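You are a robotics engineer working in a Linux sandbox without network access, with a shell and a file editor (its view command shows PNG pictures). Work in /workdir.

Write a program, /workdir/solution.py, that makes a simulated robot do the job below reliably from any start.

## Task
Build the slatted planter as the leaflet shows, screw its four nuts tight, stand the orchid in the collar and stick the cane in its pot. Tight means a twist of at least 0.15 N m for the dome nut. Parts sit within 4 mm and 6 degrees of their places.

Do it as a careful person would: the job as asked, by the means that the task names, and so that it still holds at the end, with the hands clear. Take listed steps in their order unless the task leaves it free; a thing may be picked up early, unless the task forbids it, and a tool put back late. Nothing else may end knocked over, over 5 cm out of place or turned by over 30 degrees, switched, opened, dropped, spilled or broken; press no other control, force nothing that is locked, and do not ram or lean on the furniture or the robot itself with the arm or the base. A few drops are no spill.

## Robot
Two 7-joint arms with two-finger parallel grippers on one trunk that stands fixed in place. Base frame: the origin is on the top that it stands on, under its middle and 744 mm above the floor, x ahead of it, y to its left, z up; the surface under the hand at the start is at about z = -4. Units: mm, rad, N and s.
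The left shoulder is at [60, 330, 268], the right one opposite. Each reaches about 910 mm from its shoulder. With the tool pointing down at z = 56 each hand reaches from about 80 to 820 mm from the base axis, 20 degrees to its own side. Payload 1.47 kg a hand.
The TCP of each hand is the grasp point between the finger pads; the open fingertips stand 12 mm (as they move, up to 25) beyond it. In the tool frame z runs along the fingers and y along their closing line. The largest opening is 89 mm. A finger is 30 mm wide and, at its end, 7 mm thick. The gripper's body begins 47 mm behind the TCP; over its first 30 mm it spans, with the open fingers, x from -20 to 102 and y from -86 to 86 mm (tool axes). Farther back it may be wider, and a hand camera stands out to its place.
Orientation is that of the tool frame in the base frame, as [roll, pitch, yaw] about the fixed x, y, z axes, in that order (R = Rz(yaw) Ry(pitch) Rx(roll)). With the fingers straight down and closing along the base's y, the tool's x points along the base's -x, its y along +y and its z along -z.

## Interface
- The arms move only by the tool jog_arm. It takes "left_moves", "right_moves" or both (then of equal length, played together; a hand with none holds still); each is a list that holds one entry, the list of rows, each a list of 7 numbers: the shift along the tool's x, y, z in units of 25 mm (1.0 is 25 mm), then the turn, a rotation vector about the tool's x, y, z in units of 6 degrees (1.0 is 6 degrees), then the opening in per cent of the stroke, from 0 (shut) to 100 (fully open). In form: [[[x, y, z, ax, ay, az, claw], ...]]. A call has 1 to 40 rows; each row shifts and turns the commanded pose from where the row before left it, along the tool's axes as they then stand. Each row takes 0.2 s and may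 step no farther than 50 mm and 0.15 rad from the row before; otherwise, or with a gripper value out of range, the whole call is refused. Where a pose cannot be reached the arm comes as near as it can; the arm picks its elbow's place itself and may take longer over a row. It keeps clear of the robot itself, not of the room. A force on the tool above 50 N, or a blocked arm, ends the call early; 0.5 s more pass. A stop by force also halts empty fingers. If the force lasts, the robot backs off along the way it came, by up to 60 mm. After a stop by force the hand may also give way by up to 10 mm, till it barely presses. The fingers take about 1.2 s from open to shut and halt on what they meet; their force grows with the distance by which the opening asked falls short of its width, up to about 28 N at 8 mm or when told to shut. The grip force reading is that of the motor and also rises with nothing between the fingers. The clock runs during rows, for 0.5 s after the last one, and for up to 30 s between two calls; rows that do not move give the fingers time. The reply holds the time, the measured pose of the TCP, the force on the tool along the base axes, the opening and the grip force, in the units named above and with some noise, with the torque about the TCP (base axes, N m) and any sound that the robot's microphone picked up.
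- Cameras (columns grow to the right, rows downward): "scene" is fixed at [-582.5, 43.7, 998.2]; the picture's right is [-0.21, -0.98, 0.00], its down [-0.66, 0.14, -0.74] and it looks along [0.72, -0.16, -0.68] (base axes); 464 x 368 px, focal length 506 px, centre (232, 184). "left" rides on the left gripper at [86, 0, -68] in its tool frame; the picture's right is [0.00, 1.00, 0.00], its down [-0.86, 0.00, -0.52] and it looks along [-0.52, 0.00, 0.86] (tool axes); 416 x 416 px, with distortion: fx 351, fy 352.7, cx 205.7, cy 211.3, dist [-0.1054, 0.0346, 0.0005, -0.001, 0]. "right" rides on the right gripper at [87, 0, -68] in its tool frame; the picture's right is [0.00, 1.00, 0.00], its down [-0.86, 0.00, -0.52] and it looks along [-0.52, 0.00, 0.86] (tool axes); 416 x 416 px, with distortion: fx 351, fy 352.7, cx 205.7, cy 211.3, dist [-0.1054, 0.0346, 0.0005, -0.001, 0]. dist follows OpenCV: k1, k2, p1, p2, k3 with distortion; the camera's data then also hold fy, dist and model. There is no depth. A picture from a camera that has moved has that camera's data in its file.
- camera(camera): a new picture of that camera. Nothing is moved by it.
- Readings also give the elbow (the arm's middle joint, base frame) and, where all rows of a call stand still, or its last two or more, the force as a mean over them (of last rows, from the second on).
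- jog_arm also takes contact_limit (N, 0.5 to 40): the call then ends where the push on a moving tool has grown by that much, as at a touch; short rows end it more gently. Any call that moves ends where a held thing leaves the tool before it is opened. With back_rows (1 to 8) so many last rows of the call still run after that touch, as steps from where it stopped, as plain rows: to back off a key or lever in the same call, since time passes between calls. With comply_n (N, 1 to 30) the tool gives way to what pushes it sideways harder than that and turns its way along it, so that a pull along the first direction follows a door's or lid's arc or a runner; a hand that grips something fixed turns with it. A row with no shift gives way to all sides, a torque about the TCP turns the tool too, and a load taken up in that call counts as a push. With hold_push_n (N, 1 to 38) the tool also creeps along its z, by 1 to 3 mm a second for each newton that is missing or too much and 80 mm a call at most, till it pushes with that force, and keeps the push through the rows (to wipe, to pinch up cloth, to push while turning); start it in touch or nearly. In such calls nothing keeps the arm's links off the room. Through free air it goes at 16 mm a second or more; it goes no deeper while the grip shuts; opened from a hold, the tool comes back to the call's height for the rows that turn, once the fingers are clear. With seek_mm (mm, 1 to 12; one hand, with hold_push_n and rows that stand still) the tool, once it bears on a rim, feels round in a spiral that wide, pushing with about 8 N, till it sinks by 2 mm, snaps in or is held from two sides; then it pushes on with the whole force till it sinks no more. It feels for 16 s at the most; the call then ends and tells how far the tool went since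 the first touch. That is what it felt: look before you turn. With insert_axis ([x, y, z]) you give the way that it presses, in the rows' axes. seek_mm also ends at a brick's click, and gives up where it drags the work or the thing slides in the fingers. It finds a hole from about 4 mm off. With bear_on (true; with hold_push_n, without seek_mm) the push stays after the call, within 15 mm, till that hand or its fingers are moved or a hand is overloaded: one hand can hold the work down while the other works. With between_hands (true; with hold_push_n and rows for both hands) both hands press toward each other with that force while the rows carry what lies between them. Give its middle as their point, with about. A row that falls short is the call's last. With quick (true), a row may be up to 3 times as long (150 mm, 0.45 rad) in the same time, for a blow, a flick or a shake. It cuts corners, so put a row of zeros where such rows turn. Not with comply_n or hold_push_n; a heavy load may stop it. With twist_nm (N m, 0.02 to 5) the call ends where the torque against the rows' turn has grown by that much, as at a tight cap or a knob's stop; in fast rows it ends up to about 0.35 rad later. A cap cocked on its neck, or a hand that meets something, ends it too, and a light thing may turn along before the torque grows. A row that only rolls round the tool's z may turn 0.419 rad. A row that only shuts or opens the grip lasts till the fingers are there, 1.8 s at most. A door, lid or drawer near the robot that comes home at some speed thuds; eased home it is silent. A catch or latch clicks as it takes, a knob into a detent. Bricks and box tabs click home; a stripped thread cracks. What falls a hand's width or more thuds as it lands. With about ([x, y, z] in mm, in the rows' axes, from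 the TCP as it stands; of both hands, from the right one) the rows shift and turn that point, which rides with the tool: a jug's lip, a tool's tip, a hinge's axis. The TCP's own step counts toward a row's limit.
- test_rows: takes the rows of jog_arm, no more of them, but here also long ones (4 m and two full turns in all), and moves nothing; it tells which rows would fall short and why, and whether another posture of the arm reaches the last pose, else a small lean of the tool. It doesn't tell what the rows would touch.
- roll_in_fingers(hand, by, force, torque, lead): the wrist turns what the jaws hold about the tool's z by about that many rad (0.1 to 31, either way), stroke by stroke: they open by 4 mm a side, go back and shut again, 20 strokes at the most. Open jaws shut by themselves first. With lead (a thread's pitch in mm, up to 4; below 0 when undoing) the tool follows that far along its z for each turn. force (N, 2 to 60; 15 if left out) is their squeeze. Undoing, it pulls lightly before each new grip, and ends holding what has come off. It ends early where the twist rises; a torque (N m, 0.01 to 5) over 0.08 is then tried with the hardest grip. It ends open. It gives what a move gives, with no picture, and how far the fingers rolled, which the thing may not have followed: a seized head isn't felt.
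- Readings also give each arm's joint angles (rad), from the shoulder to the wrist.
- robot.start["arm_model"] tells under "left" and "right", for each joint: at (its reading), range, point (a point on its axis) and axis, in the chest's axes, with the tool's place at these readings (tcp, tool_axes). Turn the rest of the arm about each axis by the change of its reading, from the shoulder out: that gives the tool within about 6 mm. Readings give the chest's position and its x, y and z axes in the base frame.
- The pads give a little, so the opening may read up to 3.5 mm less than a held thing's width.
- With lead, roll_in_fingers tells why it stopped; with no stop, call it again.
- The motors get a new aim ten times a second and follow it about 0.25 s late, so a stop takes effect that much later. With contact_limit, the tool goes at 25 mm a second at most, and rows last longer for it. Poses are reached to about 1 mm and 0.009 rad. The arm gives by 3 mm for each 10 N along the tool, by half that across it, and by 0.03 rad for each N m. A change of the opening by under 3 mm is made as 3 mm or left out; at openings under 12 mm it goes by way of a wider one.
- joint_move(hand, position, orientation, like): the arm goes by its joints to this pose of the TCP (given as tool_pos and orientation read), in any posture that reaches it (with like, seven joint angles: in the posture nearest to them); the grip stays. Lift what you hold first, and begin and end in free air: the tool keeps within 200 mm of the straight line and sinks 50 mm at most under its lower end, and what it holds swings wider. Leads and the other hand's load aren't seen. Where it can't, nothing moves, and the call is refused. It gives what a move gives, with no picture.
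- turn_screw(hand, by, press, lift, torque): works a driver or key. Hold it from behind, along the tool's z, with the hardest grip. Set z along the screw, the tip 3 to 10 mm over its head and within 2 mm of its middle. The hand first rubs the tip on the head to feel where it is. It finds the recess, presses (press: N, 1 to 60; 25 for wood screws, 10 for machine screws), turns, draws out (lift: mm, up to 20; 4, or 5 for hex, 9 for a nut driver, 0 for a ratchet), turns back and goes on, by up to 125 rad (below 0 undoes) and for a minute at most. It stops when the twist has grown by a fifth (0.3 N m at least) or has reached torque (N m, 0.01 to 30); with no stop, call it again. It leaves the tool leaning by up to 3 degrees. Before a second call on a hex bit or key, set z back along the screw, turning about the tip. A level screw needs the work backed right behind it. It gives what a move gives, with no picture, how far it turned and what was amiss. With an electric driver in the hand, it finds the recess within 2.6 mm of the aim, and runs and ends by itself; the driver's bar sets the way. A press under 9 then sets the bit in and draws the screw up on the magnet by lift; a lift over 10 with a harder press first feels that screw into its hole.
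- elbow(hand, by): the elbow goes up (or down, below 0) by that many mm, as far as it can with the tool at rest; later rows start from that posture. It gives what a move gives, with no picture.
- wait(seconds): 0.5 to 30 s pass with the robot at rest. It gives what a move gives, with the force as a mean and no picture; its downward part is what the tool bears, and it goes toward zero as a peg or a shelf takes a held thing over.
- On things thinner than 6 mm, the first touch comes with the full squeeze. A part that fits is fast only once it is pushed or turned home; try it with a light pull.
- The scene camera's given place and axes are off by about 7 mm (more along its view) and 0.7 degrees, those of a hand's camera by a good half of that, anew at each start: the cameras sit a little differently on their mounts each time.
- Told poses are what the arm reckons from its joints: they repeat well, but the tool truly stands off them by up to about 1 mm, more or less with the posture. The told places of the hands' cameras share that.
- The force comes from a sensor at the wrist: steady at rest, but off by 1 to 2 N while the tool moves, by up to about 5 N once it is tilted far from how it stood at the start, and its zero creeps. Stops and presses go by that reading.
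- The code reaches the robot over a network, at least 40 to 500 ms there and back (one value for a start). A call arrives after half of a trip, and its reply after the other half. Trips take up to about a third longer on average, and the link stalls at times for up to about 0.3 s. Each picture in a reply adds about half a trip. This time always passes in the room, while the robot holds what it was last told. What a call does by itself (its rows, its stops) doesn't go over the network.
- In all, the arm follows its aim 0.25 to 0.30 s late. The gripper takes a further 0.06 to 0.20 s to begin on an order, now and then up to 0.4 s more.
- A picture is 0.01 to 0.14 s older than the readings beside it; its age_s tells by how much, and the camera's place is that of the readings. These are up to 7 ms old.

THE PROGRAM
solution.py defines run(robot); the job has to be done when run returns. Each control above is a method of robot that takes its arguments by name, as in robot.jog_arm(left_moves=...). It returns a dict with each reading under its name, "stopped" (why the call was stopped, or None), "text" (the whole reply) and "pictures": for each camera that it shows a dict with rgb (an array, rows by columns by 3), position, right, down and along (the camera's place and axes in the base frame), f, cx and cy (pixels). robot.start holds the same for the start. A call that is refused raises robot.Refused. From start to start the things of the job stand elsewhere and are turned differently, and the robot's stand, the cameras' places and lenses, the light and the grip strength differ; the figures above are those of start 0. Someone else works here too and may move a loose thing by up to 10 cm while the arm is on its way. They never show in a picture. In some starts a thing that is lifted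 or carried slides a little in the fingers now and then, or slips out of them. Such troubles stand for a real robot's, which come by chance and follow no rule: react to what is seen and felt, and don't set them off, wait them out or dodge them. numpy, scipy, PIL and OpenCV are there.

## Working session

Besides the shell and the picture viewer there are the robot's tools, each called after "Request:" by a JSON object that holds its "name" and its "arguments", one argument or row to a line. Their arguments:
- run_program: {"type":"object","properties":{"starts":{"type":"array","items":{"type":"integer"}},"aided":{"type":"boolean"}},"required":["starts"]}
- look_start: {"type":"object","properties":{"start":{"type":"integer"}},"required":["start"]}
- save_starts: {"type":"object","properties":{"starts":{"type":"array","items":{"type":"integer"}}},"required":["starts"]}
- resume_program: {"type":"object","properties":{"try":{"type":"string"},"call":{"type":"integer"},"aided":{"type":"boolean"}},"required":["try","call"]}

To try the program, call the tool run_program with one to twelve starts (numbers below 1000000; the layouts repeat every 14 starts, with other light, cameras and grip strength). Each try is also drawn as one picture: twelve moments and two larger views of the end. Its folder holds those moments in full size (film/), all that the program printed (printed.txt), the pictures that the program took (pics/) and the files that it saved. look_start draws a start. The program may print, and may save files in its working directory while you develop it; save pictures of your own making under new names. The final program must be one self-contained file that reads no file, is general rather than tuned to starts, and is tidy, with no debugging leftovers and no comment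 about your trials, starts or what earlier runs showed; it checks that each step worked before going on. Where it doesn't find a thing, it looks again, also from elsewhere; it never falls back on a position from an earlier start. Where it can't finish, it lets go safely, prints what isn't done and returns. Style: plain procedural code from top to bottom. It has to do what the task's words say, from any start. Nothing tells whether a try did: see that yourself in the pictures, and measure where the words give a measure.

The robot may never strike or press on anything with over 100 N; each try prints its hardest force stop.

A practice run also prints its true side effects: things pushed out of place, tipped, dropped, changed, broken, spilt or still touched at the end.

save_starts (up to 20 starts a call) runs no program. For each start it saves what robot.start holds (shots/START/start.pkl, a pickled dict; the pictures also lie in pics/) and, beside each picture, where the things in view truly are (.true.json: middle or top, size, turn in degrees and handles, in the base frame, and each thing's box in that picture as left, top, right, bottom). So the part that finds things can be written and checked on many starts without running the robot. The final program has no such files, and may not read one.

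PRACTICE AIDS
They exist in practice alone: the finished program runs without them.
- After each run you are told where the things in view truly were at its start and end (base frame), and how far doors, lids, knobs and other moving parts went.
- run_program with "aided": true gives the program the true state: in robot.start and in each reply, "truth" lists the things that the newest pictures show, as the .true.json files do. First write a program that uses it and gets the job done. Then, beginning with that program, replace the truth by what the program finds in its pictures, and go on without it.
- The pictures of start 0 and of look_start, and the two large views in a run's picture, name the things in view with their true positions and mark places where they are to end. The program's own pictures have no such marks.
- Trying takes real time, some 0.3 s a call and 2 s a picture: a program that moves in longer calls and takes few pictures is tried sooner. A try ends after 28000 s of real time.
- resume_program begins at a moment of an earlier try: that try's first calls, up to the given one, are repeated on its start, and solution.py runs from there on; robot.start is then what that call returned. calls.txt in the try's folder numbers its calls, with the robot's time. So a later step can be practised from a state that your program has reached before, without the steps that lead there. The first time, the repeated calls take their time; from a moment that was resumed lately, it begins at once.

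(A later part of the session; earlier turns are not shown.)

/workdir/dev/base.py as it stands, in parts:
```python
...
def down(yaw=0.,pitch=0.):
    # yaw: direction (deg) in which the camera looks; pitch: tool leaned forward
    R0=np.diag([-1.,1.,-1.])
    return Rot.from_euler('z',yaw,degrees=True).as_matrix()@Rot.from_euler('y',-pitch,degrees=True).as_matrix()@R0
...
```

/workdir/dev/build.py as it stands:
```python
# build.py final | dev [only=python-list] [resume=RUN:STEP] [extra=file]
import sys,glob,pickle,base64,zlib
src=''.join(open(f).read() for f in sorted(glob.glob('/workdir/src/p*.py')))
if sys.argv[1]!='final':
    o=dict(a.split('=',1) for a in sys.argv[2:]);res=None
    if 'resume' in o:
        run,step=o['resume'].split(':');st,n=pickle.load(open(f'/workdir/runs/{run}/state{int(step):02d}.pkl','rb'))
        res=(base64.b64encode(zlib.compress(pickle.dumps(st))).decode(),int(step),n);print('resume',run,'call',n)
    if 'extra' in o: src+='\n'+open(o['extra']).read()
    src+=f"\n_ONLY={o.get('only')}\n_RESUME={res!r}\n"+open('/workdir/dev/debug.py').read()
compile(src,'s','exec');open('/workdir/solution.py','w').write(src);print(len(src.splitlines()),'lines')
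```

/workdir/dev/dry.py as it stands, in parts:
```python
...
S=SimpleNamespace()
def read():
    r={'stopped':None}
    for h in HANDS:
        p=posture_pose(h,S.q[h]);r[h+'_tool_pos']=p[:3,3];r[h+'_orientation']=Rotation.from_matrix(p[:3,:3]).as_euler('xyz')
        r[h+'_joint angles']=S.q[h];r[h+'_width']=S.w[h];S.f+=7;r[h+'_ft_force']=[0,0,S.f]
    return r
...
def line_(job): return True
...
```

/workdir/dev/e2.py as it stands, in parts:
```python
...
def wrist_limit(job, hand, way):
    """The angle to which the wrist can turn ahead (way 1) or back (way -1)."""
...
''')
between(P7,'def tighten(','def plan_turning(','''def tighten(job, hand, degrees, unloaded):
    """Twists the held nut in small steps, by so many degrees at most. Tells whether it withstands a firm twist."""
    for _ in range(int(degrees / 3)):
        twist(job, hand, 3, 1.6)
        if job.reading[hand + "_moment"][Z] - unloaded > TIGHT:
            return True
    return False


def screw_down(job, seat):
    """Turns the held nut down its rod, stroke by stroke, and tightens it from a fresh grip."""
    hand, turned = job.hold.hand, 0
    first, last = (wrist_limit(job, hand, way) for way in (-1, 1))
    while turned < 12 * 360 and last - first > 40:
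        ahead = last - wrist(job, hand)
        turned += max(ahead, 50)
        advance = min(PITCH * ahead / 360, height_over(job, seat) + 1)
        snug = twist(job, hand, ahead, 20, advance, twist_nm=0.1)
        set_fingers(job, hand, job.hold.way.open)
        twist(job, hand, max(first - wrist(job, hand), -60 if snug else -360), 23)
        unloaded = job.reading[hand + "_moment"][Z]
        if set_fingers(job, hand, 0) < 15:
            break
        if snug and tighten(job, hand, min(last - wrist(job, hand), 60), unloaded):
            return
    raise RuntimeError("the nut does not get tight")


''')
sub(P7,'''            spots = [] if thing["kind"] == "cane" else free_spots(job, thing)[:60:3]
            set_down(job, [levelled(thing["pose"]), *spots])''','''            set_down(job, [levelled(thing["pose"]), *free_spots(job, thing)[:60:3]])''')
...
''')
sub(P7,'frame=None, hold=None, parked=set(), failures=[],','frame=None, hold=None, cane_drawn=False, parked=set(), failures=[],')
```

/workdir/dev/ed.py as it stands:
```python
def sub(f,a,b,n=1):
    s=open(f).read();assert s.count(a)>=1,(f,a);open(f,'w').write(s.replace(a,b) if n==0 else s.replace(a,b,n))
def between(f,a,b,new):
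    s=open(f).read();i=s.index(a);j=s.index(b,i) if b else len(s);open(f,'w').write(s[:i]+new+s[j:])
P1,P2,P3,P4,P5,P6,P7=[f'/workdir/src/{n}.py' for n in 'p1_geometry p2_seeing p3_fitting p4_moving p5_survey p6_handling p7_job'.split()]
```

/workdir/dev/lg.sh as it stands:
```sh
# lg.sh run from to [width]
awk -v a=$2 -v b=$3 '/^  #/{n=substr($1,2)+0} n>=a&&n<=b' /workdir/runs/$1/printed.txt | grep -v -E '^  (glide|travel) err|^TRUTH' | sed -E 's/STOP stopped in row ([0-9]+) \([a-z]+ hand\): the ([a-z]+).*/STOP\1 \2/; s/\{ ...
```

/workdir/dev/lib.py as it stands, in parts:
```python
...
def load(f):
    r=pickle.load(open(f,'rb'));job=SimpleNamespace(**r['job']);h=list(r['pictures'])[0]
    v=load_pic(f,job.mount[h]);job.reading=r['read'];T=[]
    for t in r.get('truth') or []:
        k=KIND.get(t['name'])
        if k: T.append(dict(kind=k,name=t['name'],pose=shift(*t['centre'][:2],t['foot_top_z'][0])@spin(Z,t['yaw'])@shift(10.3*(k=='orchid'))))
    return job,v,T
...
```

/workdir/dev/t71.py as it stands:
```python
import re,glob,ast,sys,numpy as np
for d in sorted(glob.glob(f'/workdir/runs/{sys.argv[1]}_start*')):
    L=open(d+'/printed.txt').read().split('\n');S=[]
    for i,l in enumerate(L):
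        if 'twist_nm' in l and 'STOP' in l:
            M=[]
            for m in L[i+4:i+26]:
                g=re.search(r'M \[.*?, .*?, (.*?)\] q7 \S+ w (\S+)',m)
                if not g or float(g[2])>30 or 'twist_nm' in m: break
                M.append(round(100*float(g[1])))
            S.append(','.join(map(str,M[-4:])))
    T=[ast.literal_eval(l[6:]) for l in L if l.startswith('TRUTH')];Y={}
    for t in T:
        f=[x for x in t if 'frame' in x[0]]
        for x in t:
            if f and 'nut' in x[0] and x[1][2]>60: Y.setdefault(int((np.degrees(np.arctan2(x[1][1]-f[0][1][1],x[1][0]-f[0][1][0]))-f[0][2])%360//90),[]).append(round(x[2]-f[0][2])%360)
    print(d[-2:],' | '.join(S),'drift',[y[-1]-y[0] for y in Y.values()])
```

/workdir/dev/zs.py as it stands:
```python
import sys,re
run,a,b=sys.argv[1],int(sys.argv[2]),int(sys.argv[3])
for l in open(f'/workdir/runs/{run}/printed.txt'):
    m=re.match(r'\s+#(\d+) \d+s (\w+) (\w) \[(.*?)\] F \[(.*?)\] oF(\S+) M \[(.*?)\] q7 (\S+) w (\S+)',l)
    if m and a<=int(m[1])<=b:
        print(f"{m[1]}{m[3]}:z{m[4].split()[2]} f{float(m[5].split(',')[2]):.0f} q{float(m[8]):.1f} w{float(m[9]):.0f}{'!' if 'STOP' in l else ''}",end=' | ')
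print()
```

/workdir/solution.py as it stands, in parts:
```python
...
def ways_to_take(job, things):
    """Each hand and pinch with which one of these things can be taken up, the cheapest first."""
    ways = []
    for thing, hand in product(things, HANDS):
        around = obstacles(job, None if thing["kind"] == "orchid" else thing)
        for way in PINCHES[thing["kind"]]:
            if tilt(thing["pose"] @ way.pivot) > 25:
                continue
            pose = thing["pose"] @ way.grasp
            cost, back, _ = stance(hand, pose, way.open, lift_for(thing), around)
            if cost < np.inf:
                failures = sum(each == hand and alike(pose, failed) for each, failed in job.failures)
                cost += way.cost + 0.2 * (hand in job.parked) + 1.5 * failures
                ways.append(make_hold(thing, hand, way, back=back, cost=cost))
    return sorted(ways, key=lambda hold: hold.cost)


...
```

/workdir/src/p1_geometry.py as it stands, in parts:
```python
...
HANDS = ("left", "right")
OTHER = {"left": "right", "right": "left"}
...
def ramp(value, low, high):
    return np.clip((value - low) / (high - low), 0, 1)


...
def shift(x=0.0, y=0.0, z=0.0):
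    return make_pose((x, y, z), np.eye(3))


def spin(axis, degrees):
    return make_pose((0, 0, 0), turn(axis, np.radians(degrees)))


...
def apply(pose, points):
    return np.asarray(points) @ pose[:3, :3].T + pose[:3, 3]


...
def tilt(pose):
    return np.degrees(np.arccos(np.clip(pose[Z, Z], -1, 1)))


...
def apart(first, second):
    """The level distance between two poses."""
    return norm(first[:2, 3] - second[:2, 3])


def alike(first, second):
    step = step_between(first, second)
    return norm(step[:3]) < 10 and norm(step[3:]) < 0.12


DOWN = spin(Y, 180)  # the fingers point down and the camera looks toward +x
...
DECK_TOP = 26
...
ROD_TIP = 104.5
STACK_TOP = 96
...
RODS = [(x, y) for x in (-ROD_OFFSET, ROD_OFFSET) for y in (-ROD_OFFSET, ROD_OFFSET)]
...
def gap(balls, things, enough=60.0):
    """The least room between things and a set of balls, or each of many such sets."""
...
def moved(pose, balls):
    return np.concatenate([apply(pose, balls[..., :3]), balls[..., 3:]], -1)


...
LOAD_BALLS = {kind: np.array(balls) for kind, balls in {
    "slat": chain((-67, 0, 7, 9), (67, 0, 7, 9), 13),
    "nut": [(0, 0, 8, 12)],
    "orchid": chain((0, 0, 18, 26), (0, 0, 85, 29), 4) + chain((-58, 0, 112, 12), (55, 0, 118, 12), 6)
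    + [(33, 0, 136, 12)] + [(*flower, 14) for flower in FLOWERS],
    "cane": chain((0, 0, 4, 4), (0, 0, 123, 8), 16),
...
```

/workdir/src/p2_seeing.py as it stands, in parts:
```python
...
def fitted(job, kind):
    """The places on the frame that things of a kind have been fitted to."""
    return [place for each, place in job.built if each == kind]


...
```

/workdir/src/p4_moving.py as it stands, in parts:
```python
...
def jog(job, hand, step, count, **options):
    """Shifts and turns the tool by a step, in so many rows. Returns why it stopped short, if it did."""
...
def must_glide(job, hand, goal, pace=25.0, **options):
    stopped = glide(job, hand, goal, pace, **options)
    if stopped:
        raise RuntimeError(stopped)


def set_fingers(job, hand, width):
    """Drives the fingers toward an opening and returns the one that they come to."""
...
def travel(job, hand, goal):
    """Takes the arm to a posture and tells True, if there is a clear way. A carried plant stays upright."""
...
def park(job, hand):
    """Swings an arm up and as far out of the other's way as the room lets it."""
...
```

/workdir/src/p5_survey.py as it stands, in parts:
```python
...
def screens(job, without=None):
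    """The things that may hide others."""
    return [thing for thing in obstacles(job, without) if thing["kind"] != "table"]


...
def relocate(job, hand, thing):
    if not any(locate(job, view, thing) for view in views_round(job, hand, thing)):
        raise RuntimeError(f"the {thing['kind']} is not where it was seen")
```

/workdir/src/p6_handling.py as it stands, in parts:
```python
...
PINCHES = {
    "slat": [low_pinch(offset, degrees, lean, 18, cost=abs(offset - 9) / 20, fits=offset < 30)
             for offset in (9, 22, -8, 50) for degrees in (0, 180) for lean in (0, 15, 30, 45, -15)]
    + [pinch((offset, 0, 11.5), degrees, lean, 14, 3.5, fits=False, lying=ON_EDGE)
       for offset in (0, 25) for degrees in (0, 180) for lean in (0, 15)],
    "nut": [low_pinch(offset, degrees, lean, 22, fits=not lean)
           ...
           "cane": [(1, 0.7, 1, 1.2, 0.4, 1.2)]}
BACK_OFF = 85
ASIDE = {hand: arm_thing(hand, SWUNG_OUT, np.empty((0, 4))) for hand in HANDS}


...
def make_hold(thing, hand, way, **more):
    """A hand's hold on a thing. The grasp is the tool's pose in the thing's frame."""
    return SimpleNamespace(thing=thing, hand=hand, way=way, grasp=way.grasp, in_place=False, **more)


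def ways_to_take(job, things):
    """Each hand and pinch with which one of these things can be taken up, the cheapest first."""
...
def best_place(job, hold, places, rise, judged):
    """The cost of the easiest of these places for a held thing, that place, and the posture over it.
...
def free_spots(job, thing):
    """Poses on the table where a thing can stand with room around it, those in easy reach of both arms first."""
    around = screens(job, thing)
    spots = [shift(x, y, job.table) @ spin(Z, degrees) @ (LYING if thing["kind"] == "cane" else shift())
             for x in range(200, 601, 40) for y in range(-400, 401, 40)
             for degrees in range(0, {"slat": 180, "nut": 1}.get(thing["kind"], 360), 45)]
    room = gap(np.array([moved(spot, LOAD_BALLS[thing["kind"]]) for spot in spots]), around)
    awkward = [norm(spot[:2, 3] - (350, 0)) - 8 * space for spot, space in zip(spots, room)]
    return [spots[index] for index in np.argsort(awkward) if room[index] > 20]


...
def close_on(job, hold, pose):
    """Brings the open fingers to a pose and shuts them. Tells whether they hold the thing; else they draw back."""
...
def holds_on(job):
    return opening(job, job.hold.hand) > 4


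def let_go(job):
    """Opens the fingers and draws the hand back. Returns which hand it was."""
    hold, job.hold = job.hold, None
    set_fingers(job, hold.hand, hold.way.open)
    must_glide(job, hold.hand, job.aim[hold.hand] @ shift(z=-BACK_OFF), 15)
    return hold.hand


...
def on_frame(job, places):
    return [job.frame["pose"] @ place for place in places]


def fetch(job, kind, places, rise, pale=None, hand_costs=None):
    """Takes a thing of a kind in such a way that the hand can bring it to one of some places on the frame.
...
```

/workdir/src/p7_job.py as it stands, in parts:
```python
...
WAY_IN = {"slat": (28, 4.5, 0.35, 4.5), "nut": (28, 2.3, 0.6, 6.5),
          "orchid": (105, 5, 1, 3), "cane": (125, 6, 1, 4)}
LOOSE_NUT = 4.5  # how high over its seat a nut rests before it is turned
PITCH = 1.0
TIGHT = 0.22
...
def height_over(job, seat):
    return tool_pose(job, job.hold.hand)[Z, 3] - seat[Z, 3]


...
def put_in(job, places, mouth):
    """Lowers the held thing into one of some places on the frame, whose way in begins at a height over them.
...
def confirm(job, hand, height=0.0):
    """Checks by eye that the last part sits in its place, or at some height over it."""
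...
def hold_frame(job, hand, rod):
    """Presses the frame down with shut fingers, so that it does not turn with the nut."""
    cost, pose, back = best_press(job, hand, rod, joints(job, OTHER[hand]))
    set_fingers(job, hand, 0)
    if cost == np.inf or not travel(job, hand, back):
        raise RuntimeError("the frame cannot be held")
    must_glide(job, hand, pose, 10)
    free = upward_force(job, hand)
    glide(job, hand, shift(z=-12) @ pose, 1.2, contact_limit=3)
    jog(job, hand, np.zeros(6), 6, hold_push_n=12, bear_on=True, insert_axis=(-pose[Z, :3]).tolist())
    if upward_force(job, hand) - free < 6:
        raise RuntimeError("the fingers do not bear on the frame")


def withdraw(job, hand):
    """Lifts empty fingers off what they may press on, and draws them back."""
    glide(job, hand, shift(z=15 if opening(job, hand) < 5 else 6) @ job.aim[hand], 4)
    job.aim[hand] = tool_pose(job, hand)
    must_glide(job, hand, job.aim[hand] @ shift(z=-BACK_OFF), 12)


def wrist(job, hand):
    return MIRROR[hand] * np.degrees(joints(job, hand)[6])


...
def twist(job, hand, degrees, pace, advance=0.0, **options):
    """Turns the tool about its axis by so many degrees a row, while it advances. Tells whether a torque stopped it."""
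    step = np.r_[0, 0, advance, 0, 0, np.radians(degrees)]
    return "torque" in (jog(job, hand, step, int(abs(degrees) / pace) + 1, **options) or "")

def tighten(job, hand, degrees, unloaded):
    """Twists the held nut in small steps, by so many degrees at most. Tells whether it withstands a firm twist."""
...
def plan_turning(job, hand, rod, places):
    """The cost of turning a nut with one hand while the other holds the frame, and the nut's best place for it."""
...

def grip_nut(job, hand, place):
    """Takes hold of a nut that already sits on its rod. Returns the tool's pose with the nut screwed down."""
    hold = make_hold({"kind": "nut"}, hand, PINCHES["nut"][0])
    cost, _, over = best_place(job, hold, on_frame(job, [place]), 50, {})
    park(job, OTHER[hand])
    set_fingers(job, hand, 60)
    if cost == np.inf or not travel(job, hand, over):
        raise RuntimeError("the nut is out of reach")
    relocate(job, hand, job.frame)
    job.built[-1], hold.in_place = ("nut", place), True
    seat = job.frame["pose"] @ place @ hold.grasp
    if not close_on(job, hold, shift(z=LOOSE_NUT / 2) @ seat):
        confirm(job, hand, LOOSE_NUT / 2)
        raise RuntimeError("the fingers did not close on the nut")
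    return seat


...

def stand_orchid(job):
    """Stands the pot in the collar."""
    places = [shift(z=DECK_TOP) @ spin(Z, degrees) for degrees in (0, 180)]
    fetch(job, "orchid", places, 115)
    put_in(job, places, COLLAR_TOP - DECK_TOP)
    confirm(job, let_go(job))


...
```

```bash
cd /workdir && sed -n '1484,1502p' runs/028_start76/printed.txt | grep -v -E '^ +(fit|sightings)' | sed -E 's/ +/ /g; s/stopped in row/sir/' | cut -c1-330; grep -l "do not bear" runs/02*/printed.txt; grep -E '^ +#(79[0-9]|77[0-9]|76[0-9]) ' runs/028_start76/printed.txt | grep -B3 hold_push | sed -E 's/ +/ /g' | cut -c1-200;  sed -n '837,1042p' runs/028_start76/printed.txt | grep -E 'fit pivot' | cut -c1-150 | head -5; python3 dev/zs.py 028_start76 360 400
```

```text
 glide err [-0.19 0.39 0.4 ] [-0.3 -0.12 -0.06] [0.0s]
 #718 1256s jog_a l [ 320.3 -266.7 121.4] F [0.4, 0.0, 0.0] oF0 M [0.06, 0.08, 0.0] q7 1.091 w 22.9 26.8 q {'contact_limit': 2.5} STOP sir 7 (left hand): the force on the tool changed by as much as was asked; the commanded pose now lies on the row's line 
 glide err [-0.09 0.99 0.4 ] [-0.18 -0.17 -0.06] [0.0s]
 #719 1257s jog_a l [ 320.2 -266.7 121.4] F [0.5, -0.4, 0.4] oF-0 M [0.07, 0.07, 0.0] q7 1.091 w 22.9 27.0 q {'contact_limit': 3} STOP sir 3 (left hand): the force on the tool changed by as much as was asked; the commanded pose now lies on the row's line 
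 glide err [-0.1 0. 7.6] [-0. 0. -0.] [0.0s]
 #720 1261s jog_a r [ 145.9 -649.6 429.6] F [-0.9, -0.5, -0.2] oF0 M [0.06, -0.15, 0.02] q7 0.045 w 0.0 21.7 q 
 #721 1263s joint r [ 206.7 -457.3 199.9] F [-0.5, -1.5, -0.3] oF0 M [0.13, -0.08, 0.1] q7 -1.103 w 0.0 22.5 q [-1.14 -0.23 -0.35 2.62 0.53 1.73 -1.1 ] 
 #722 1264s joint r [ 206.7 -457.2 144.9] F [-0.6, -1.0, -0.3] oF0 M [0.08, -0.09, 0.05] q7 -1.236 w 0.0 21.9 q [-1.12 -0.07 -0.36 2.64 0.56 1.59 -1.24] 
 travel err [ 0.23 0.49 -0.9 ] [0.1s]
 #723 1266s jog_a r [ 245.7 -391.1 110.1] F [-0.8, -1.5, -0.2] oF0 M [0.1, -0.09, 0.05] q7 -1.253 w 0.0 21.7 q 
 glide err [-0.35 0.5 0.23] [ 0.01 -0.03 -0.01] [0.0s]
 #724 1268s jog_a r [ 245.9 -391.8 105.4] F [-0.6, -1.5, 0.0] oF0 M [0.1, -0.09, 0.05] q7 -1.269 w 0.0 21.4 q {'contact_limit': 3} STOP sir 7 (right hand): the force on the tool changed by as much as was asked; the commanded pose now lies on the row's lin 
 glide err [-0.15 -0.2 7.53] [ 0.01 -0.03 -0.01] [0.0s]
 #725 1270s jog_a r [ 245.8 -392.1 102.3] F [-0.8, -1.6, 4.2] oF-3 M [0.18, -0.1, 0.04] q7 -1.281 w 0.0 21.5 q {'hold_push_n': 12, 'bear_on': True, 'insert_axis': [-5.890070516537808e-17, 0.9063077870366527, 0.4226182617407009]} 
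Trouble with a nut: the fingers do not bear on the frame
 #726 1271s jog_a l [ 319.8 -266.4 121.4] F [0.2, 0.0, 0.0] oF12 M [0.03, 0.04, 0.0] q7 1.093 w 34.9 0.0 q 
 NEWPOS dome nut [321.0, -266.0, 102.0] -42.0 0 [23.0, 23.0, 18.0]
 #727 1272s jog_a l [ 320.5 -267. 127.3] F [0.1, -0.1, -0.1] oF12 M [0.04, 0.03, 0.0] q7 1.091 w 34.9 0.1 q 
 glide err [ 0.3 -0.3 -0.1] [-0.11 0.06 0. ] [0.0s]
runs/028_start76/printed.txt
 #760 1332s joint r [ 203. -453.6 146. ] F [-0.6, -1.2, -0.4] oF0 M [0.12, -0.09, 0.07] q7 -1.232 w 0.0 17.0 q [-1.16 -0.09 -0.34 2.67 0.55 1.59 -1.23] 
 #761 1335s jog_a r [ 243.8 -389. 109.9] F [-0.6, -1.9, -0.4] oF-0 M [0.14, -0.1, 0.1] q7 -1.253 w 0.0 17.1 q 
 #762 1336s jog_a r [ 243.9 -389.5 105.6] F [-0.3, -1.4, 0.6] oF0 M [0.1, -0.08, 0.09] q7 -1.269 w 0.0 16.4 q {'contact_limit': 3} STOP stopped in row 6 (right hand): the force on the tool changed by 
 #763 1338s jog_a r [ 243.9 -389.7 105.5] F [-1.3, -0.6, 11.7] oF-0 M [0.23, -0.11, 0.09] q7 -1.274 w 0.0 16.5 q {'hold_push_n': 12, 'bear_on': True, 'insert_axis': [-5.941353066335081e-17, 0.90630778
  fit pivot (447.0 -101.7 40.7 h-150.0 t0.0) d[ 0.31  0.59 -0.    0.    0.   -0.  ] share 0.81 [0.1s]
  fit pivot (310.7 -374.3 126.5 h176.5 t0.2) d[-0.48 -0.72  0.    0.   -0.   -0.  ] share 0.68 [0.1s]
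  fit pivot (310.4 -375.3 99.6 h176.1 t0.4) d[-0.14  0.84  0.01 -0.   -0.   -0.  ] share 0.80 [0.1s]
  fit pivot (309.9 -375.6 112.0 h176.1 t0.3) d[ 0.01 -0.07  0.02 -0.   -0.    0.  ] share 0.84 [0.1s]
  fit pivot (309.5 -375.2 100.0 h175.6 t0.3) d[ 0.    0.57  0.01 -0.   -0.    0.  ] share 0.84 [0.1s]
360r:z125.5 f-0 q-0.1 w22! | 361r:z129.5 f-1 q-0.1 w22 | 362r:z129.6 f-2 q-0.1 w22 | 363r:z124.5 f-1 q-0.1 w22! | 365r:z136.9 f-2 q-0.1 w22 | 367r:z129.7 f-2 q-0.1 w22 | 368r:z125.5 f-0 q-0.1 w22! | 369r:z129.2 f-2 q-0.1 w22 | 370r:z129.8 f-2 q-0.1 w22 | 371r:z124.9 f-1 q-0.1 w22! | 373r:z137.6 f-2 q-0.1 w22 | 375r:z128.9 f-1 q-0.1 w22 | 376r:z125.3 f-1 q-0.1 w21! | 377r:z129. f-1 q-0.1 w21 | 378r:z129. f-1 q-0.1 w21 | 379r:z124.6 f-0 q-0.1 w21! | 381r:z136.8 f-2 q-0.1 w21 | 383r:z128.9 f-1 q-0.1 w21 | 384r:z125.3 f-1 q-0.1 w21! | 385r:z129.2 f-2 q-0.1 w21 | 386r:z129.1 f-1 q-0.1 w21 | 387r:z125.5 f-1 q-0.1 w21! | 389r:z137.6 f-1 q-0.1 w21 | 391r:z128.9 f-2 q-0.1 w21 | 392r:z125.3 f-0 q-0.1 w21! | 393r:z129.2 f-1 q-0.1 w21 | 394r:z129.2 f-1 q-0.1 w21 | 395r:z125.3 f-1 q-0.1 w21! | 397r:z137.2 f-1 q-0.1 w21 | 399r:z129.3 f-1 q-0.1 w21 | 400r:z125.3 f-1 q-0.1 w21! | 
```

```bash
cd /workdir && python3 - <<'E'
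exec(open('dev/ed.py').read())
sub(P7,"jog(job, hand, np.zeros(6), 6, hold_push_n=12","jog(job, hand, np.zeros(6), 10, hold_push_n=12")
between(P7,'def tighten(','def plan_turning(','''def tighten(job, hand, degrees, unloaded):
    """Twists the held nut in small steps, by so many degrees at most. Tells whether it withstands a firm twist."""
    while degrees >= 3 and holds_on(job):
        twist(job, hand, 3, 1.6)
        degrees -= 3
        if job.reading[hand + "_moment"][Z] - unloaded > TIGHT:
            return True
    return False


def screw_down(job, seat):
    """Turns the held nut down its rod, stroke by stroke, and tightens it from a fresh grip."""
    hand, turned, height = job.hold.hand, 0, height_over(job, seat)
    first, last = (wrist_limit(job, hand, way) for way in (-1, 1))
    while turned < 12 * 360 and last - first > 40 and holds_on(job):
        ahead = last - wrist(job, hand)
        advance = min(PITCH * ahead / 360, height + 0.5)
        turned, height = turned + max(ahead, 50), height - advance
        snug = twist(job, hand, ahead, 20, advance, twist_nm=0.1)
        set_fingers(job, hand, job.hold.way.open)
        twist(job, hand, max(first - wrist(job, hand), -60 if snug else -360), 23, (height_over(job, seat) - height) / 2)
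        unloaded = job.reading[hand + "_moment"][Z]
        if set_fingers(job, hand, 0) < 15:
            break
        if snug and tighten(job, hand, min(last - wrist(job, hand), 60), unloaded):
            return
    raise RuntimeError("the nut does not get tight")


''')
sub(P7,'''        twist(job, hand, max(first - wrist(job, hand), -60 if snug else -360), 23, (height_over(job, seat) - height) / 2)
''','''        lag = height_over(job, seat) - height
        twist(job, hand, max(first - wrist(job, hand), -60 if snug else -360), 23, lag / 2)
''')
between(P7,'def grip_nut(','def stand_orchid(','''def come_over(job, hold, place):
    """Takes an empty hand over a part that is already in its place. Returns the tool's pose for gripping it."""
    target, hold.in_place = job.frame["pose"] @ place, True
    cost, _, over = best_place(job, hold, [target], 50, {})
    park(job, OTHER[hold.hand])
    set_fingers(job, hold.hand, 60)
    if cost == np.inf or not travel(job, hold.hand, over):
        raise RuntimeError(f"the {hold.thing['kind']} is out of reach")
    relocate(job, hold.hand, job.frame)
    seat = job.frame["pose"] @ place @ hold.grasp
    if not alike(job.aim[hold.hand], shift(z=50) @ seat):
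        raise RuntimeError("the frame was not seen where it stood")
    return seat


def grip_nut(job, hand, place):
    """Takes hold of a nut that already sits on its rod. Returns the tool's pose with the nut screwed down."""
    hold = make_hold({"kind": "nut"}, hand, PINCHES["nut"][0])
    seat, job.built[-1] = come_over(job, hold, place), ("nut", place)
    if not close_on(job, hold, shift(z=LOOSE_NUT / 2) @ seat):
        confirm(job, hand, LOOSE_NUT / 2)
        raise RuntimeError("the fingers did not close on the nut")
    return seat


def draw_frame(job):
    """Draws the frame by a top slat a little way toward the middle, where both arms have room to work on it."""
    pose, slats, job.frame_drawn = job.frame["pose"], fitted(job, "slat"), True
    walls = np.vstack([moved(shift(z=-drop) @ place, LOAD_BALLS["slat"]) for place in slats for drop in (0, DECK_TOP)])
    steps = [shift(*apply(spin(Z, degrees), (35, 0, 0))) for degrees in range(0, 360, 15)]
    room = gap(np.array([moved(step @ pose, walls) for step in steps]), screens(job, job.frame))
    step = steps[np.argmin([apart(step @ pose, MIDDLE) for step in steps] + 200 * ramp(room, 40, 0) ** 3)]
    holds = ways_to_take(job, [{"kind": "slat", "pose": each} for each in on_frame(job, slats[-2:])])
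    if not holds or not close_on(job, holds[0], come_over(job, holds[0], inv(pose) @ holds[0].thing["pose"])):
        raise RuntimeError("the frame cannot be gripped")
    job.frame["pose"] = step @ job.frame["pose"]
    must_glide(job, job.hold.hand, step @ job.aim[job.hold.hand], 3, contact_limit=12)
    relocate(job, let_go(job), job.frame)


def plan_hands(job, rod, places):
    """Each hand's cost and best place for turning a nut, after making room for the arms if they lack it."""
    for _ in range(4):
        costs, best = zip(*(plan_turning(job, hand, rod, places) for hand in HANDS))
        if min(costs) < (np.inf if job.frame_drawn else 4):
            return dict(zip(HANDS, costs)), dict(zip(HANDS, best))
        draw_frame(job)
    raise RuntimeError("the arms have no room to turn the nut")


def fit_nut(job, rod):
    """Sets a nut on a rod and screws it tight, while the other hand holds the frame."""
    places = [shift(*rod, STACK_TOP) @ spin(Z, degrees) for degrees in range(0, 360, 30)]
    costs, best = plan_hands(job, rod, places)
    if not any(apart(place, places[0]) < 1 for place in fitted(job, "nut")):
        mouth = ROD_TIP - STACK_TOP
        fetch(job, "nut", places, mouth + WAY_IN["nut"][0], hand_costs=costs)
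        seat = put_in(job, [best[job.hold.hand] @ PINCHES["nut"][0].grasp @ inv(job.hold.way.grasp)], mouth)
        if not holds_on(job):
            confirm(job, let_go(job), LOOSE_NUT)
    if not job.hold:
        hand = min(HANDS, key=costs.get)
        seat = grip_nut(job, hand, best[hand])
    hold_frame(job, OTHER[job.hold.hand], rod)
    screw_down(job, seat)
    withdraw(job, OTHER[let_go(job)])


''')
sub(P7,"frame=None, hold=None, cane_drawn=False, parked=set(), failures=[],","frame=None, hold=None, cane_drawn=False, frame_drawn=False, parked=set(), failures=[],")
sub(P6,"norm(spot[:2, 3] - (350, 0))","apart(spot, MIDDLE)")
sub(P6,"BACK_OFF = 85\n","BACK_OFF = 85\nMIDDLE = shift(350)  # in easy reach of both arms\n")
E
cat > dev/t84.py <<'E'
exec(open('/workdir/dev/lib.py').read())
seen=set()
for d in sorted(glob.glob('runs/02[368]_start*'))[::-1]:
    s=int(d.split('start')[1])%14
    if s in seen or s%2!=int(sys.argv[1]) or not glob.glob(d+'/state11.pkl'): continue
    seen.add(s);job=SimpleNamespace(**pickle.load(open(d+'/state11.pkl','rb'))[0]);c=[]
    for rod in RODS:
        places=[shift(*rod,STACK_TOP)@spin(Z,d) for d in range(0,360,30)]
        c.append(min(plan_turning(job,h,rod,places)[0] for h in HANDS))
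    H=ways_to_take(job,[{"kind":"slat","pose":e} for e in on_frame(job,fitted(job,'slat')[-2:])])
    print(s,d,job.frame['pose'][:2,3].round(),np.array(c),len(H),H[0].hand,round(H[0].cost,2),round(tilt(H[0].grasp@DOWN)),flush=True)
E
(OMP_NUM_THREADS=1 python3 dev/t84.py 0 > /tmp/a.txt 2>&1 &  OMP_NUM_THREADS=1 python3 dev/t84.py 1 > /tmp/b.txt 2>&1; wait); cat /tmp/a.txt /tmp/b.txt
```

```text
6 runs/028_start90 [ 261. -313.] [1.15 3.09 1.26 7.43] 73 right 1.38 15
4 runs/026_start60 [545. -58.] [0.96 0.98 0.98 0.99] 121 right 0.72 0
2 runs/026_start58 [ 243. -115.] [1.15 2.76 1.16 1.16] 131 left 0.83 0
12 runs/026_start54 [293. -82.] [1.79 1.19 1.27 1.18] 143 right 0.75 0
10 runs/023_start52 [ 327. -194.] [1.39 0.97 1.45 1.91] 135 right 0.77 0
8 runs/023_start50 [471. -44.] [1.08 1.03 1.84 1.29] 141 right 0.74 0
9 runs/026_start65 [415. -94.] [1.61 1.02 1.67 1.28] 141 right 0.76 0
7 runs/026_start63 [ 336. -202.] [1.76 1.57 0.96 1.34] 134 right 0.77 0
5 runs/026_start61 [ 427. -109.] [0.97 1.   1.43 2.03] 138 left 0.76 0
3 runs/026_start59 [477. 143.] [0.96 1.25 1.4  1.19] 132 right 0.75 0
1 runs/026_start57 [ 316. -156.] [1.   1.84 1.69 1.32] 136 left 0.76 0
13 runs/026_start55 [356. 246.] [0.95 0.98 0.91 1.34] 111 left 0.75 0
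11 runs/026_start53 [ 379. -193.] [0.92 1.07 1.06 1.06] 125 left 0.77 0
```

```bash
cd /workdir && cat > dev/x8.py <<'E'
_ls=list_steps
def list_steps():
    return _ls()[:15]+[("draw",draw_frame,())]*3
E
python3 dev/build.py dev 'only=[12,14,15,16,17]' resume=028_start104:11 extra=dev/x8.py
```

```text
resume 028_start104 call 320
2009 lines
```

Request:
{"name": "resume_program", "arguments": {
  "try": "028_start104",
  "call": 320,
  "aided": true
}}

```text
start 104: the program ran to its end; ended at 1332 s after 370 calls; force stops 0; side effects: none; picture: runs/029_start104/film.png
truly, at the start (base frame, mm): planter frame middle [259.0, -313.0, 45.0], turned -94.0 degrees; dark slat middle [577.0, -39.0, -1.0], turned -144.0 degrees; dark slat middle [136.0, -98.0, -1.0], turned -64.0 degrees; pale slat middle [383.0, -394.0, -1.0], turned -110.0 degrees; pale slat middle [264.0, -479.0, -1.0], turned -8.0 degrees; dark slat middle [462.0, 82.0, -1.0], turned 167.0 degrees; dark slat middle [208.0, 25.0, -1.0], turned -55.0 degrees; pale slat middle [-3.0, -608.0, -1.0], turned -84.0 degrees; pale slat middle [59.0, -480.0, -1.0], turned 19.0 degrees; dark slat middle [273.0, -189.0, -1.0], turned -22.0 degrees; dark slat middle [321.0, 192.0, -1.0], turned -39.0 degrees; potted orchid middle [307.0, -631.0, 95.0], turned -5.0 degrees; orchid cane middle [183.0, -640.0, 61.0], turned -103.0 degrees; dome nut middle [427.0, -207.0, 1.0], turned 20.0 degrees; dome nut middle [384.0, -58.0, 1.0], turned -42.0 degrees; dome nut middle [447.0, -100.0, 1.0], turned 18.0 degrees
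truly, at the end (base frame, mm): planter frame middle [297.0, -181.0, 45.0], turned -96.0 degrees; dark slat middle [292.0, -237.0, 25.0], turned 174.0 degrees; dark slat middle [303.0, -125.0, 81.0], turned -6.0 degrees; pale slat middle [242.0, -176.0, 39.0], turned -96.0 degrees; pale slat middle [353.0, -187.0, 39.0], turned 84.0 degrees; dark slat middle [303.0, -126.0, 25.0], turned 174.0 degrees; dark slat middle [292.0, -237.0, 53.0], turned 174.0 degrees; pale slat middle [353.0, -188.0, 67.0], turned 84.0 degrees; pale slat middle [242.0, -177.0, 67.0], turned -96.0 degrees; dark slat middle [292.0, -238.0, 81.0], turned 174.0 degrees; dark slat middle [303.0, -126.0, 53.0], turned -6.0 degrees; potted orchid middle [307.0, -631.0, 95.0], turned -5.0 degrees; orchid cane middle [183.0, -640.0, 61.0], turned -103.0 degrees; dome nut middle [116.0, -191.0, 1.0], turned 94.0 degrees; dome nut middle [247.0, -120.0, 97.0], turned -156.0 degrees; dome nut middle [384.0, -58.0, 1.0], turned -42.0 degrees
```

```bash
cd /workdir; grep -n -E '^(STEP|Trouble|CRASH|Not done|The planter)' runs/029_start104/printed.txt | cut -c1-100; python3 dev/zs.py 029_start104 345 720 | tr '|' '\n' | grep -E 'w(2[0-9]|1[0-9])' | awk 'NR%3==0' | tr '\n' '|'; echo; grep -B1 -A3 "'contact_limit': 12" runs/029_start104/printed.txt | grep -E '^ +(#|NEWPOS planter)' | sed -E 's/ +/ /g' | cut -c1-170; python3 dev/t71.py 029
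```

```text
1:STEP 12 a nut call 320 real 622s
197:STEP 14 a nut call 487 real 2553s
281:Trouble with a nut: stopped (right hand): the held thing left the tool; the commanded pose is no
600:STEP 14 a nut call 565 real 2767s
750:STEP 15 draw call 649 real 3656s
785:STEP 16 draw call 662 real 3688s
817:STEP 17 draw call 673 real 3715s
852:The planter is finished.
 353r:z121.6 f0 q-1.4 w23 | 360r:z121.3 f-0 q-2.2 w23 | 365r:z121.5 f0 q-1.4 w21 | 372r:z121.6 f-0 q-2.2 w22 | 377r:z121. f0 q-1.4 w23 | 384r:z121. f-0 q-2.2 w23 | 389r:z119.7 f-0 q-1.4 w21 | 396r:z119.5 f-0 q-2.2 w22 | 401r:z119.7 f1 q-1.4 w23 | 408r:z119. f-0 q-2.2 w23 | 413r:z119.5 f1 q-1.4 w21 | 420r:z118.9 f-0 q-2.2 w22 | 425r:z118.5 f0 q-1.4 w23 | 432r:z118.3 f0 q-2.2 w23 | 437r:z118. f0 q-1.4 w21 | 444r:z118.4 f0 q-2.2 w22 | 449r:z118. f1 q-1.4 w23 | 456r:z117.1 f-0 q-2.2 w23 | 461r:z116.3 f1 q-1.4 w22 | 468r:z116.8 f-0 q-2.2 w22 | 473r:z116.9 f0 q-1.4 w23 | 480r:z117.4 f-0 q-2.4 w22 | 483r:z117.4 f-0 q-2.3 w23 | 508r:z19.9 f-0 q-0.2 w22 | 550l:z69.3 f1 q0.6 w21 | 554l:z22.7 f2 q2.5 w21 | 578r:z303.4 f-0 q0.9 w23 | 582r:z125.2 f0 q1.5 w23! | 585r:z124.2 f-1 q1.5 w23! | 590r:z125.1 f0 q1.5 w23! | 593r:z121.4 f0 q1.5 w23! | 605r:z121.3 f-0 q-2.4 w22 | 610r:z119.1 f4 q1.9 w22 | 617r:z117.1 f-0 q-2.1 w22 | 622r:z116. f3 q2.0 w22 | 629r:z115.2 f-0 q-2.1 w22 | 634r:z114.8 f-0 q0.9 w21! | 639r:z115.5 f-0 q0.1 w22 | 642r:z115.4 f-0 q0.3 w21 | 645r:z115.4 f-0 q0.4 w21 | 669l:z102.9 f2 q1.1 w18 | 681l:z103. f1 q1.0 w18 |
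 #497 914s jog_a r [ 263.2 -258.3 105. ] F [0.4, 0.3, 0.0] oF1 M [-0.04, 0.04, 0.0] q7 0.267 w 18.0 27.7 q 
 #498 917s jog_a r [ 272.9 -224.5 105. ] F [-0.7, -2.7, 2.5] oF1 M [-0.06, 0.06, -0.03] q7 0.335 w 18.0 28.1 q {'contact_limit': 12} 
 NEWPOS planter frame [270.0, -281.0, 45.0] -96.0 0 [148.0, 148.0, 105.0]
 #658 1285s jog_a l [ 265.8 -225.4 102. ] F [-0.3, 0.3, 1.5] oF-0 M [0.04, -0.06, -0.02] q7 1.197 w 18.0 27.9 q 
 #659 1288s jog_a l [ 274.9 -191. 102. ] F [-0.7, -2.0, 1.3] oF-0 M [-0.05, -0.08, 0.01] q7 1.155 w 18.0 28.0 q {'contact_limit': 12} 
 NEWPOS planter frame [278.0, -248.0, 45.0] -96.0 0 [148.0, 148.0, 105.0]
 #669 1302s jog_a l [ 274.6 -191.7 102.9] F [-0.4, 0.6, 1.6] oF-0 M [0.1, -0.02, -0.01] q7 1.122 w 18.0 27.7 q 
 #670 1305s jog_a l [ 283.9 -157.8 102.8] F [-1.6, -2.2, 1.2] oF-0 M [-0.01, 0.01, -0.02] q7 1.073 w 18.0 28.3 q {'contact_limit': 12} 
 NEWPOS planter frame [287.0, -215.0, 45.0] -96.0 0 [148.0, 148.0, 105.0]
 #680 1320s jog_a l [ 283.9 -157.7 102.8] F [-0.8, 0.2, 1.4] oF-0 M [0.13, -0.09, -0.03] q7 1.079 w 18.0 27.6 q 
 #681 1323s jog_a l [ 293.6 -124.2 103. ] F [-1.2, -1.7, 1.1] oF-0 M [-0.18, 0.01, -0.1] q7 1.025 w 18.0 28.3 q {'contact_limit': 12} 
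 NEWPOS planter frame [297.0, -182.0, 45.0] -96.0 0 [148.0, 148.0, 105.0]
04 3,20,24 | 16,18,22,25 drift [0, 0]
```

View /workdir/runs/029_start104/film.png

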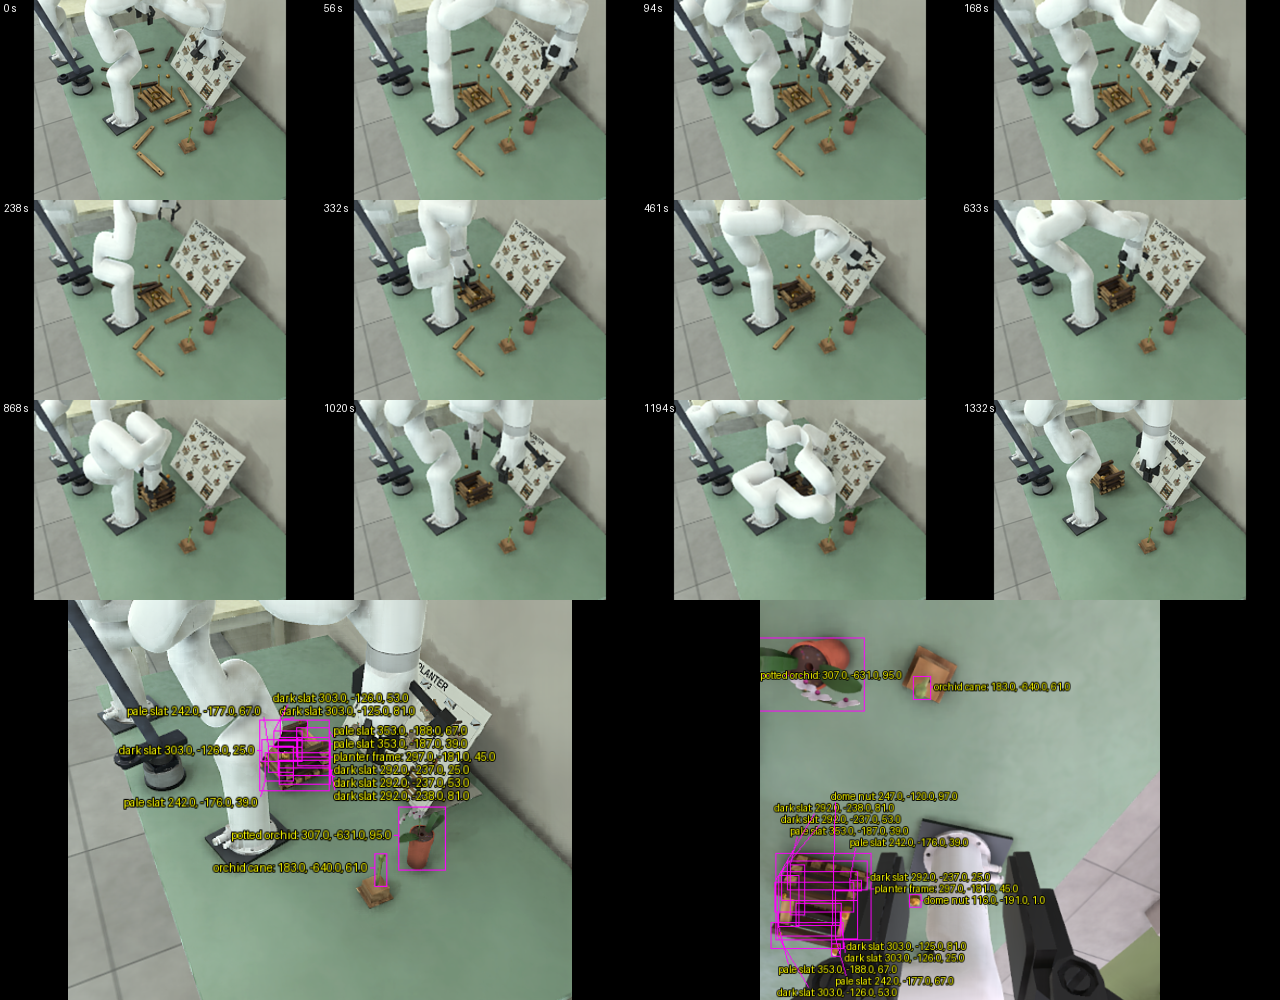

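```bash
cd /workdir && grep -n "failures" src/*.py | cut -c1-170; python3 - <<'E'
exec(open('/workdir/dev/ed.py').read())
sub(P7,"cane_drawn=False, frame_drawn=False, parked","cane_drawn=False, parked")
sub(P7,'''    pose, slats, job.frame_drawn = job.frame["pose"], fitted(job, "slat"), True
''','''    pose, slats = job.frame["pose"], fitted(job, "slat")
''')
sub(P7,'''    for _ in range(4):
        costs, best = zip(*(plan_turning(job, hand, rod, places) for hand in HANDS))
        if min(costs) < (np.inf if job.frame_drawn else 4):
            return dict(zip(HANDS, costs)), dict(zip(HANDS, best))
        draw_frame(job)
''','''    costs, best = {}, {}
    for bearable in (3, 6, np.inf, np.inf):
        seat = job.frame["pose"] @ places[0] @ PINCHES["nut"][0].grasp
        for hand in HANDS:
            costs[hand], best[hand] = plan_turning(job, hand, rod, places)
            costs[hand] += 1.5 * sum(each == hand and norm((failed - seat)[:3, 3]) < 10 for each, failed in job.tried)
        if min(costs.values()) < bearable:
            return costs, best
        draw_frame(job)
''')
sub(P7,'''    hold_frame(job, OTHER[job.hold.hand], rod)
''','''    job.tried.append((job.hold.hand, seat))
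    hold_frame(job, OTHER[job.hold.hand], rod)
''')
sub(P7,'''    cost, _, over = best_place(job, hold, [target], 50, {})
''','''    cost, _, over = best_place(job, hold, [target], 50, {})
    job.tried.append((hold.hand, target @ hold.grasp))
''')
sub(P7,"failures=[]","tried=[]")
sub(P6,"job.failures","job.tried",0)
E
grep -n "job.tried\|failures" src/*.py | cut -c1-170; sed -i 's/job=SimpleNamespace(\*\*r\[.job.\]);/job=SimpleNamespace(**{"tried":[],**r["job"]});/' dev/lib.py; python3 dev/build.py final && awk 'length>120' solution.py; python3 -m pyflakes solution.py 2>&1 | head; timeout 550 python3 dev/dry.py 6 2>&1 | tail -8 | cut -c1-200
```

```text
src/p6_handling.py:91:                failures = sum(each == hand and alike(pose, failed) for each, failed in job.failures)
src/p6_handling.py:92:                cost += way.cost + 0.2 * (hand in job.parked) + 1.5 * failures
src/p6_handling.py:200:    job.failures.append((hand, planned))
src/p7_job.py:354:                          frame=None, hold=None, cane_drawn=False, frame_drawn=False, parked=set(), failures=[],
src/p6_handling.py:91:                failures = sum(each == hand and alike(pose, failed) for each, failed in job.tried)
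src/p6_handling.py:92:                cost += way.cost + 0.2 * (hand in job.parked) + 1.5 * failures
src/p6_handling.py:200:    job.tried.append((hand, planned))
src/p7_job.py:245:    job.tried.append((hold.hand, target @ hold.grasp))
src/p7_job.py:289:            costs[hand] += 1.5 * sum(each == hand and norm((failed - seat)[:3, 3]) < 10 for each, failed in job.tried)
src/p7_job.py:309:    job.tried.append((job.hold.hand, seat))
1939 lines
python3.13: No module named pyflakes
Traceback (most recent call last):
  File "/workdir/dev/dry.py", line 5, in <module>
    L=pickle.load(open('layouts.pkl','rb'))
                  ~~~~^^^^^^^^^^^^^^^^^^^^
FileNotFoundError: [Errno 2] No such file or directory: 'layouts.pkl'
```

```bash
cd /workdir/dev && (OMP_NUM_THREADS=1 timeout 560 python3 dry.py 6 > /tmp/a.txt 2>&1 & OMP_NUM_THREADS=1 timeout 560 python3 dry.py 6:3 > /tmp/b.txt 2>&1; wait); tail -9 /tmp/a.txt | cut -c1-300; tail -9 /tmp/b.txt | cut -c1-300; wc -l dry.py
```

```text
6 l r r r r r r r4.4/44>r4.0/29 l l4.8/29>r | r>t285 p0.4 | r>t105 p0.4 | l>t300 p0.7 FAIL a nut: the frame cannot be gripped [] total 59s
6:3 l r r r l r r r3.8/29 r r3.9/29 | r>t285 p0.4 | r>t180 p0.7 | r>t285 p1.2 | l3.8/57>l>t300 p0.7 | r | r total 52s
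60 dry.py
```

```bash
cd /workdir/dev && cut -c1-190 dry.py
```

```text
# offline kinematic dry run: python3 dry.py LAYOUT[:seed] ...
import lib,traceback
from lib import *
G=vars(lib)
L=pickle.load(open('layouts.pkl','rb'))
class Ref(Exception): pass
S=SimpleNamespace()
def read():
    r={'stopped':None}
    for h in HANDS:
        p=posture_pose(h,S.q[h]);r[h+'_tool_pos']=p[:3,3];r[h+'_orientation']=Rotation.from_matrix(p[:3,:3]).as_euler('xyz')
        r[h+'_joint angles']=S.q[h];r[h+'_width']=S.w[h];S.f+=7;r[h+'_ft_force']=[0,0,S.f]
    return r
class Bot:
    Refused=Ref
    def joint_move(s,hand,like,**k): S.q[hand]=np.array(like);S.moves+=1;return read()
def jog_(job,hand,step,count,**o):
    n=int(norm(step[:3])/15+norm(step[3:])/.2)+1;q=S.q[hand].copy();W=np.array([1,1,1,300,300,300])
    for i in list(range(1,n+1))+[n,n]:
        g=job.aim[hand]@step_pose(step*i/n);p=posture_pose(hand,q)
        J=np.array([step_between(p,posture_pose(hand,q+e*1e-4))*W/1e-4 for e in np.eye(7)]).T;e=step_between(p,g)*W
        q=np.clip(q+J.T@np.linalg.solve(J@J.T+25*np.eye(6),e),JOINT_LOW,JOINT_HIGH)
    if norm(e)>3: S.log.append('q%s'%q);return 'the arm fell short'
    S.q[hand]=q;job.aim[hand]=job.aim[hand]@step_pose(step);job.reading=read()
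def fingers_(job,hand,w):
    S.w[hand]=w if w or job.hold and job.hold.hand!=hand else S.grip;job.reading=read();return S.w[hand]
_take=take
def take_(job,hold):
    S.grip=hold.way.width;S.log.append('%s%.1f/%d'%(hold.hand[0],hold.cost,tilt(hold.way.grasp@DOWN)) if hold.cost>3 else hold.hand[0]);return _take(job,hold)
def line_(job): return True
_bp=best_press
def screw_(job,*a): S.log.append('t%d p%.1f'%(sum(w*wrist_limit(job,job.hold.hand,w) for w in(-1,1)),S.pc))
def bp_(*a): r=_bp(*a);S.pc=r[0];return r
G.update(jog=jog_,set_fingers=fingers_,take=take_,relocate=lambda *a:True,check_hold=lambda *a:True,support=lambda j:0,line_up=line_,screw_down=screw_,best_press=bp_,
  bear_down=lambda job,d,f=0:G['must_glide'](job,job.hold.hand,shift(z=2.5-d)@job.aim[job.hold.hand]),take_stock=lambda *a,**k:None,confirm=lambda *a,**k:True)
for a in sys.argv[1:]:
    s,*seed=map(int,a.split(':'));things,st=pickle.loads(pickle.dumps(L[s]))
    if s==4:
        for t in things:
            if t['kind'] in('cane','holder'): t['pose'][:2,3]=(874,201)
        P=[t for t in things if t.get('pale')];min(P,key=lambda t:t['score'])['pale']=False
    if seed:
        rng=np.random.default_rng(seed[0]*100+s)
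        for t in rng.permutation([t for t in things if t['kind'] in('slat','nut','orchid','frame','holder')]):
            for _ in range(20):
                p=shift(*rng.uniform(-70,70,2))@t['pose']@spin(Z,rng.uniform(-180,180))
                B=LOAD_BALLS.get(t['kind'],np.array([(x,y,20,20.) for x in(-1,0,1) for y in(-1,0,1)])*([56,56,1,1] if t['kind']=='frame' else [15,15,1,1]))
                if gap(moved(p,B),[u for u in things if u is not t and u['kind']!='cane']+[dict(kind='trunk',pose=shift())])>15:
                    t['pose']=p
                    if t['kind']=='holder': [u for u in things if u['kind']=='cane'][0]['pose'][:2,3]=p[:2,3]
                    break
    S.q={h:np.array(st[h+'_joint angles']) for h in HANDS};S.w=dict.fromkeys(HANDS,88.8);S.f=0;S.moves=0
    bot=Bot();bot.start=read();job=begin(bot);job.things=things;job.frame=of_kind(job,'frame')[0];job.built=job.frame['parts']
    out=[];T0=time.time()
    for name,step,args in list_steps()[1:]:
        S.log=[];t0=time.time();m=S.moves
        try: step(job,*args)
        except RuntimeError as e: pickle.dump({k:v for k,v in vars(job).items() if k!='robot'},open(f'/tmp/fail{s}.pkl','wb'));S.tb=sys.exc_info()[2];out.append('FAIL %s: %s %s'%(name,e,S.lo
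        out.append(('' if 'slat' in name else '| ')+'>'.join(S.log))
    print(a,' '.join(out),'total %.0fs'%(time.time()-T0),flush=True)
```

```bash
cd /workdir/dev && python3 - <<'E'
s=open('dry.py').read()
s=s.replace("def line_(job)","_co=close_on\ndef co_(job,hold,pose):\n    S.grip=hold.way.width\n    if hold.in_place: S.log.append('DRAW')\n    return _co(job,hold,pose)\nG['close_on']=co_\ndef line_(job)")
open('dry.py','w').write(s)
E
(OMP_NUM_THREADS=1 python3 dry.py 6 6:1 6:2 6:4 6:5 6:6 6:7 2:1 2:2 2:3 2:4 2:5 1:1 1:2 1:3 4:1 4:2 4:3 0:1 0:2 5:1 8:1 > /tmp/a.txt 2>&1 & OMP_NUM_THREADS=1 python3 dry.py 13:1 13:2 13:3 13:4 13:5 10:1 10:2 10:3 7:1 7:2 7:3 12:1 12:2 12:3 11:1 11:2 3:1 3:2 9:1 9:2 5:2 8:2 > /tmp/b.txt 2>&1; wait); cat /tmp/a.txt /tmp/b.txt | sed -E 's/^([0-9:]+) [^|F]*/\1 /' | cut -c1-200
```

```text
Still running in the background as job /tmp/bash_jobs.1000/de04eac3e23c (pid 11221).
```

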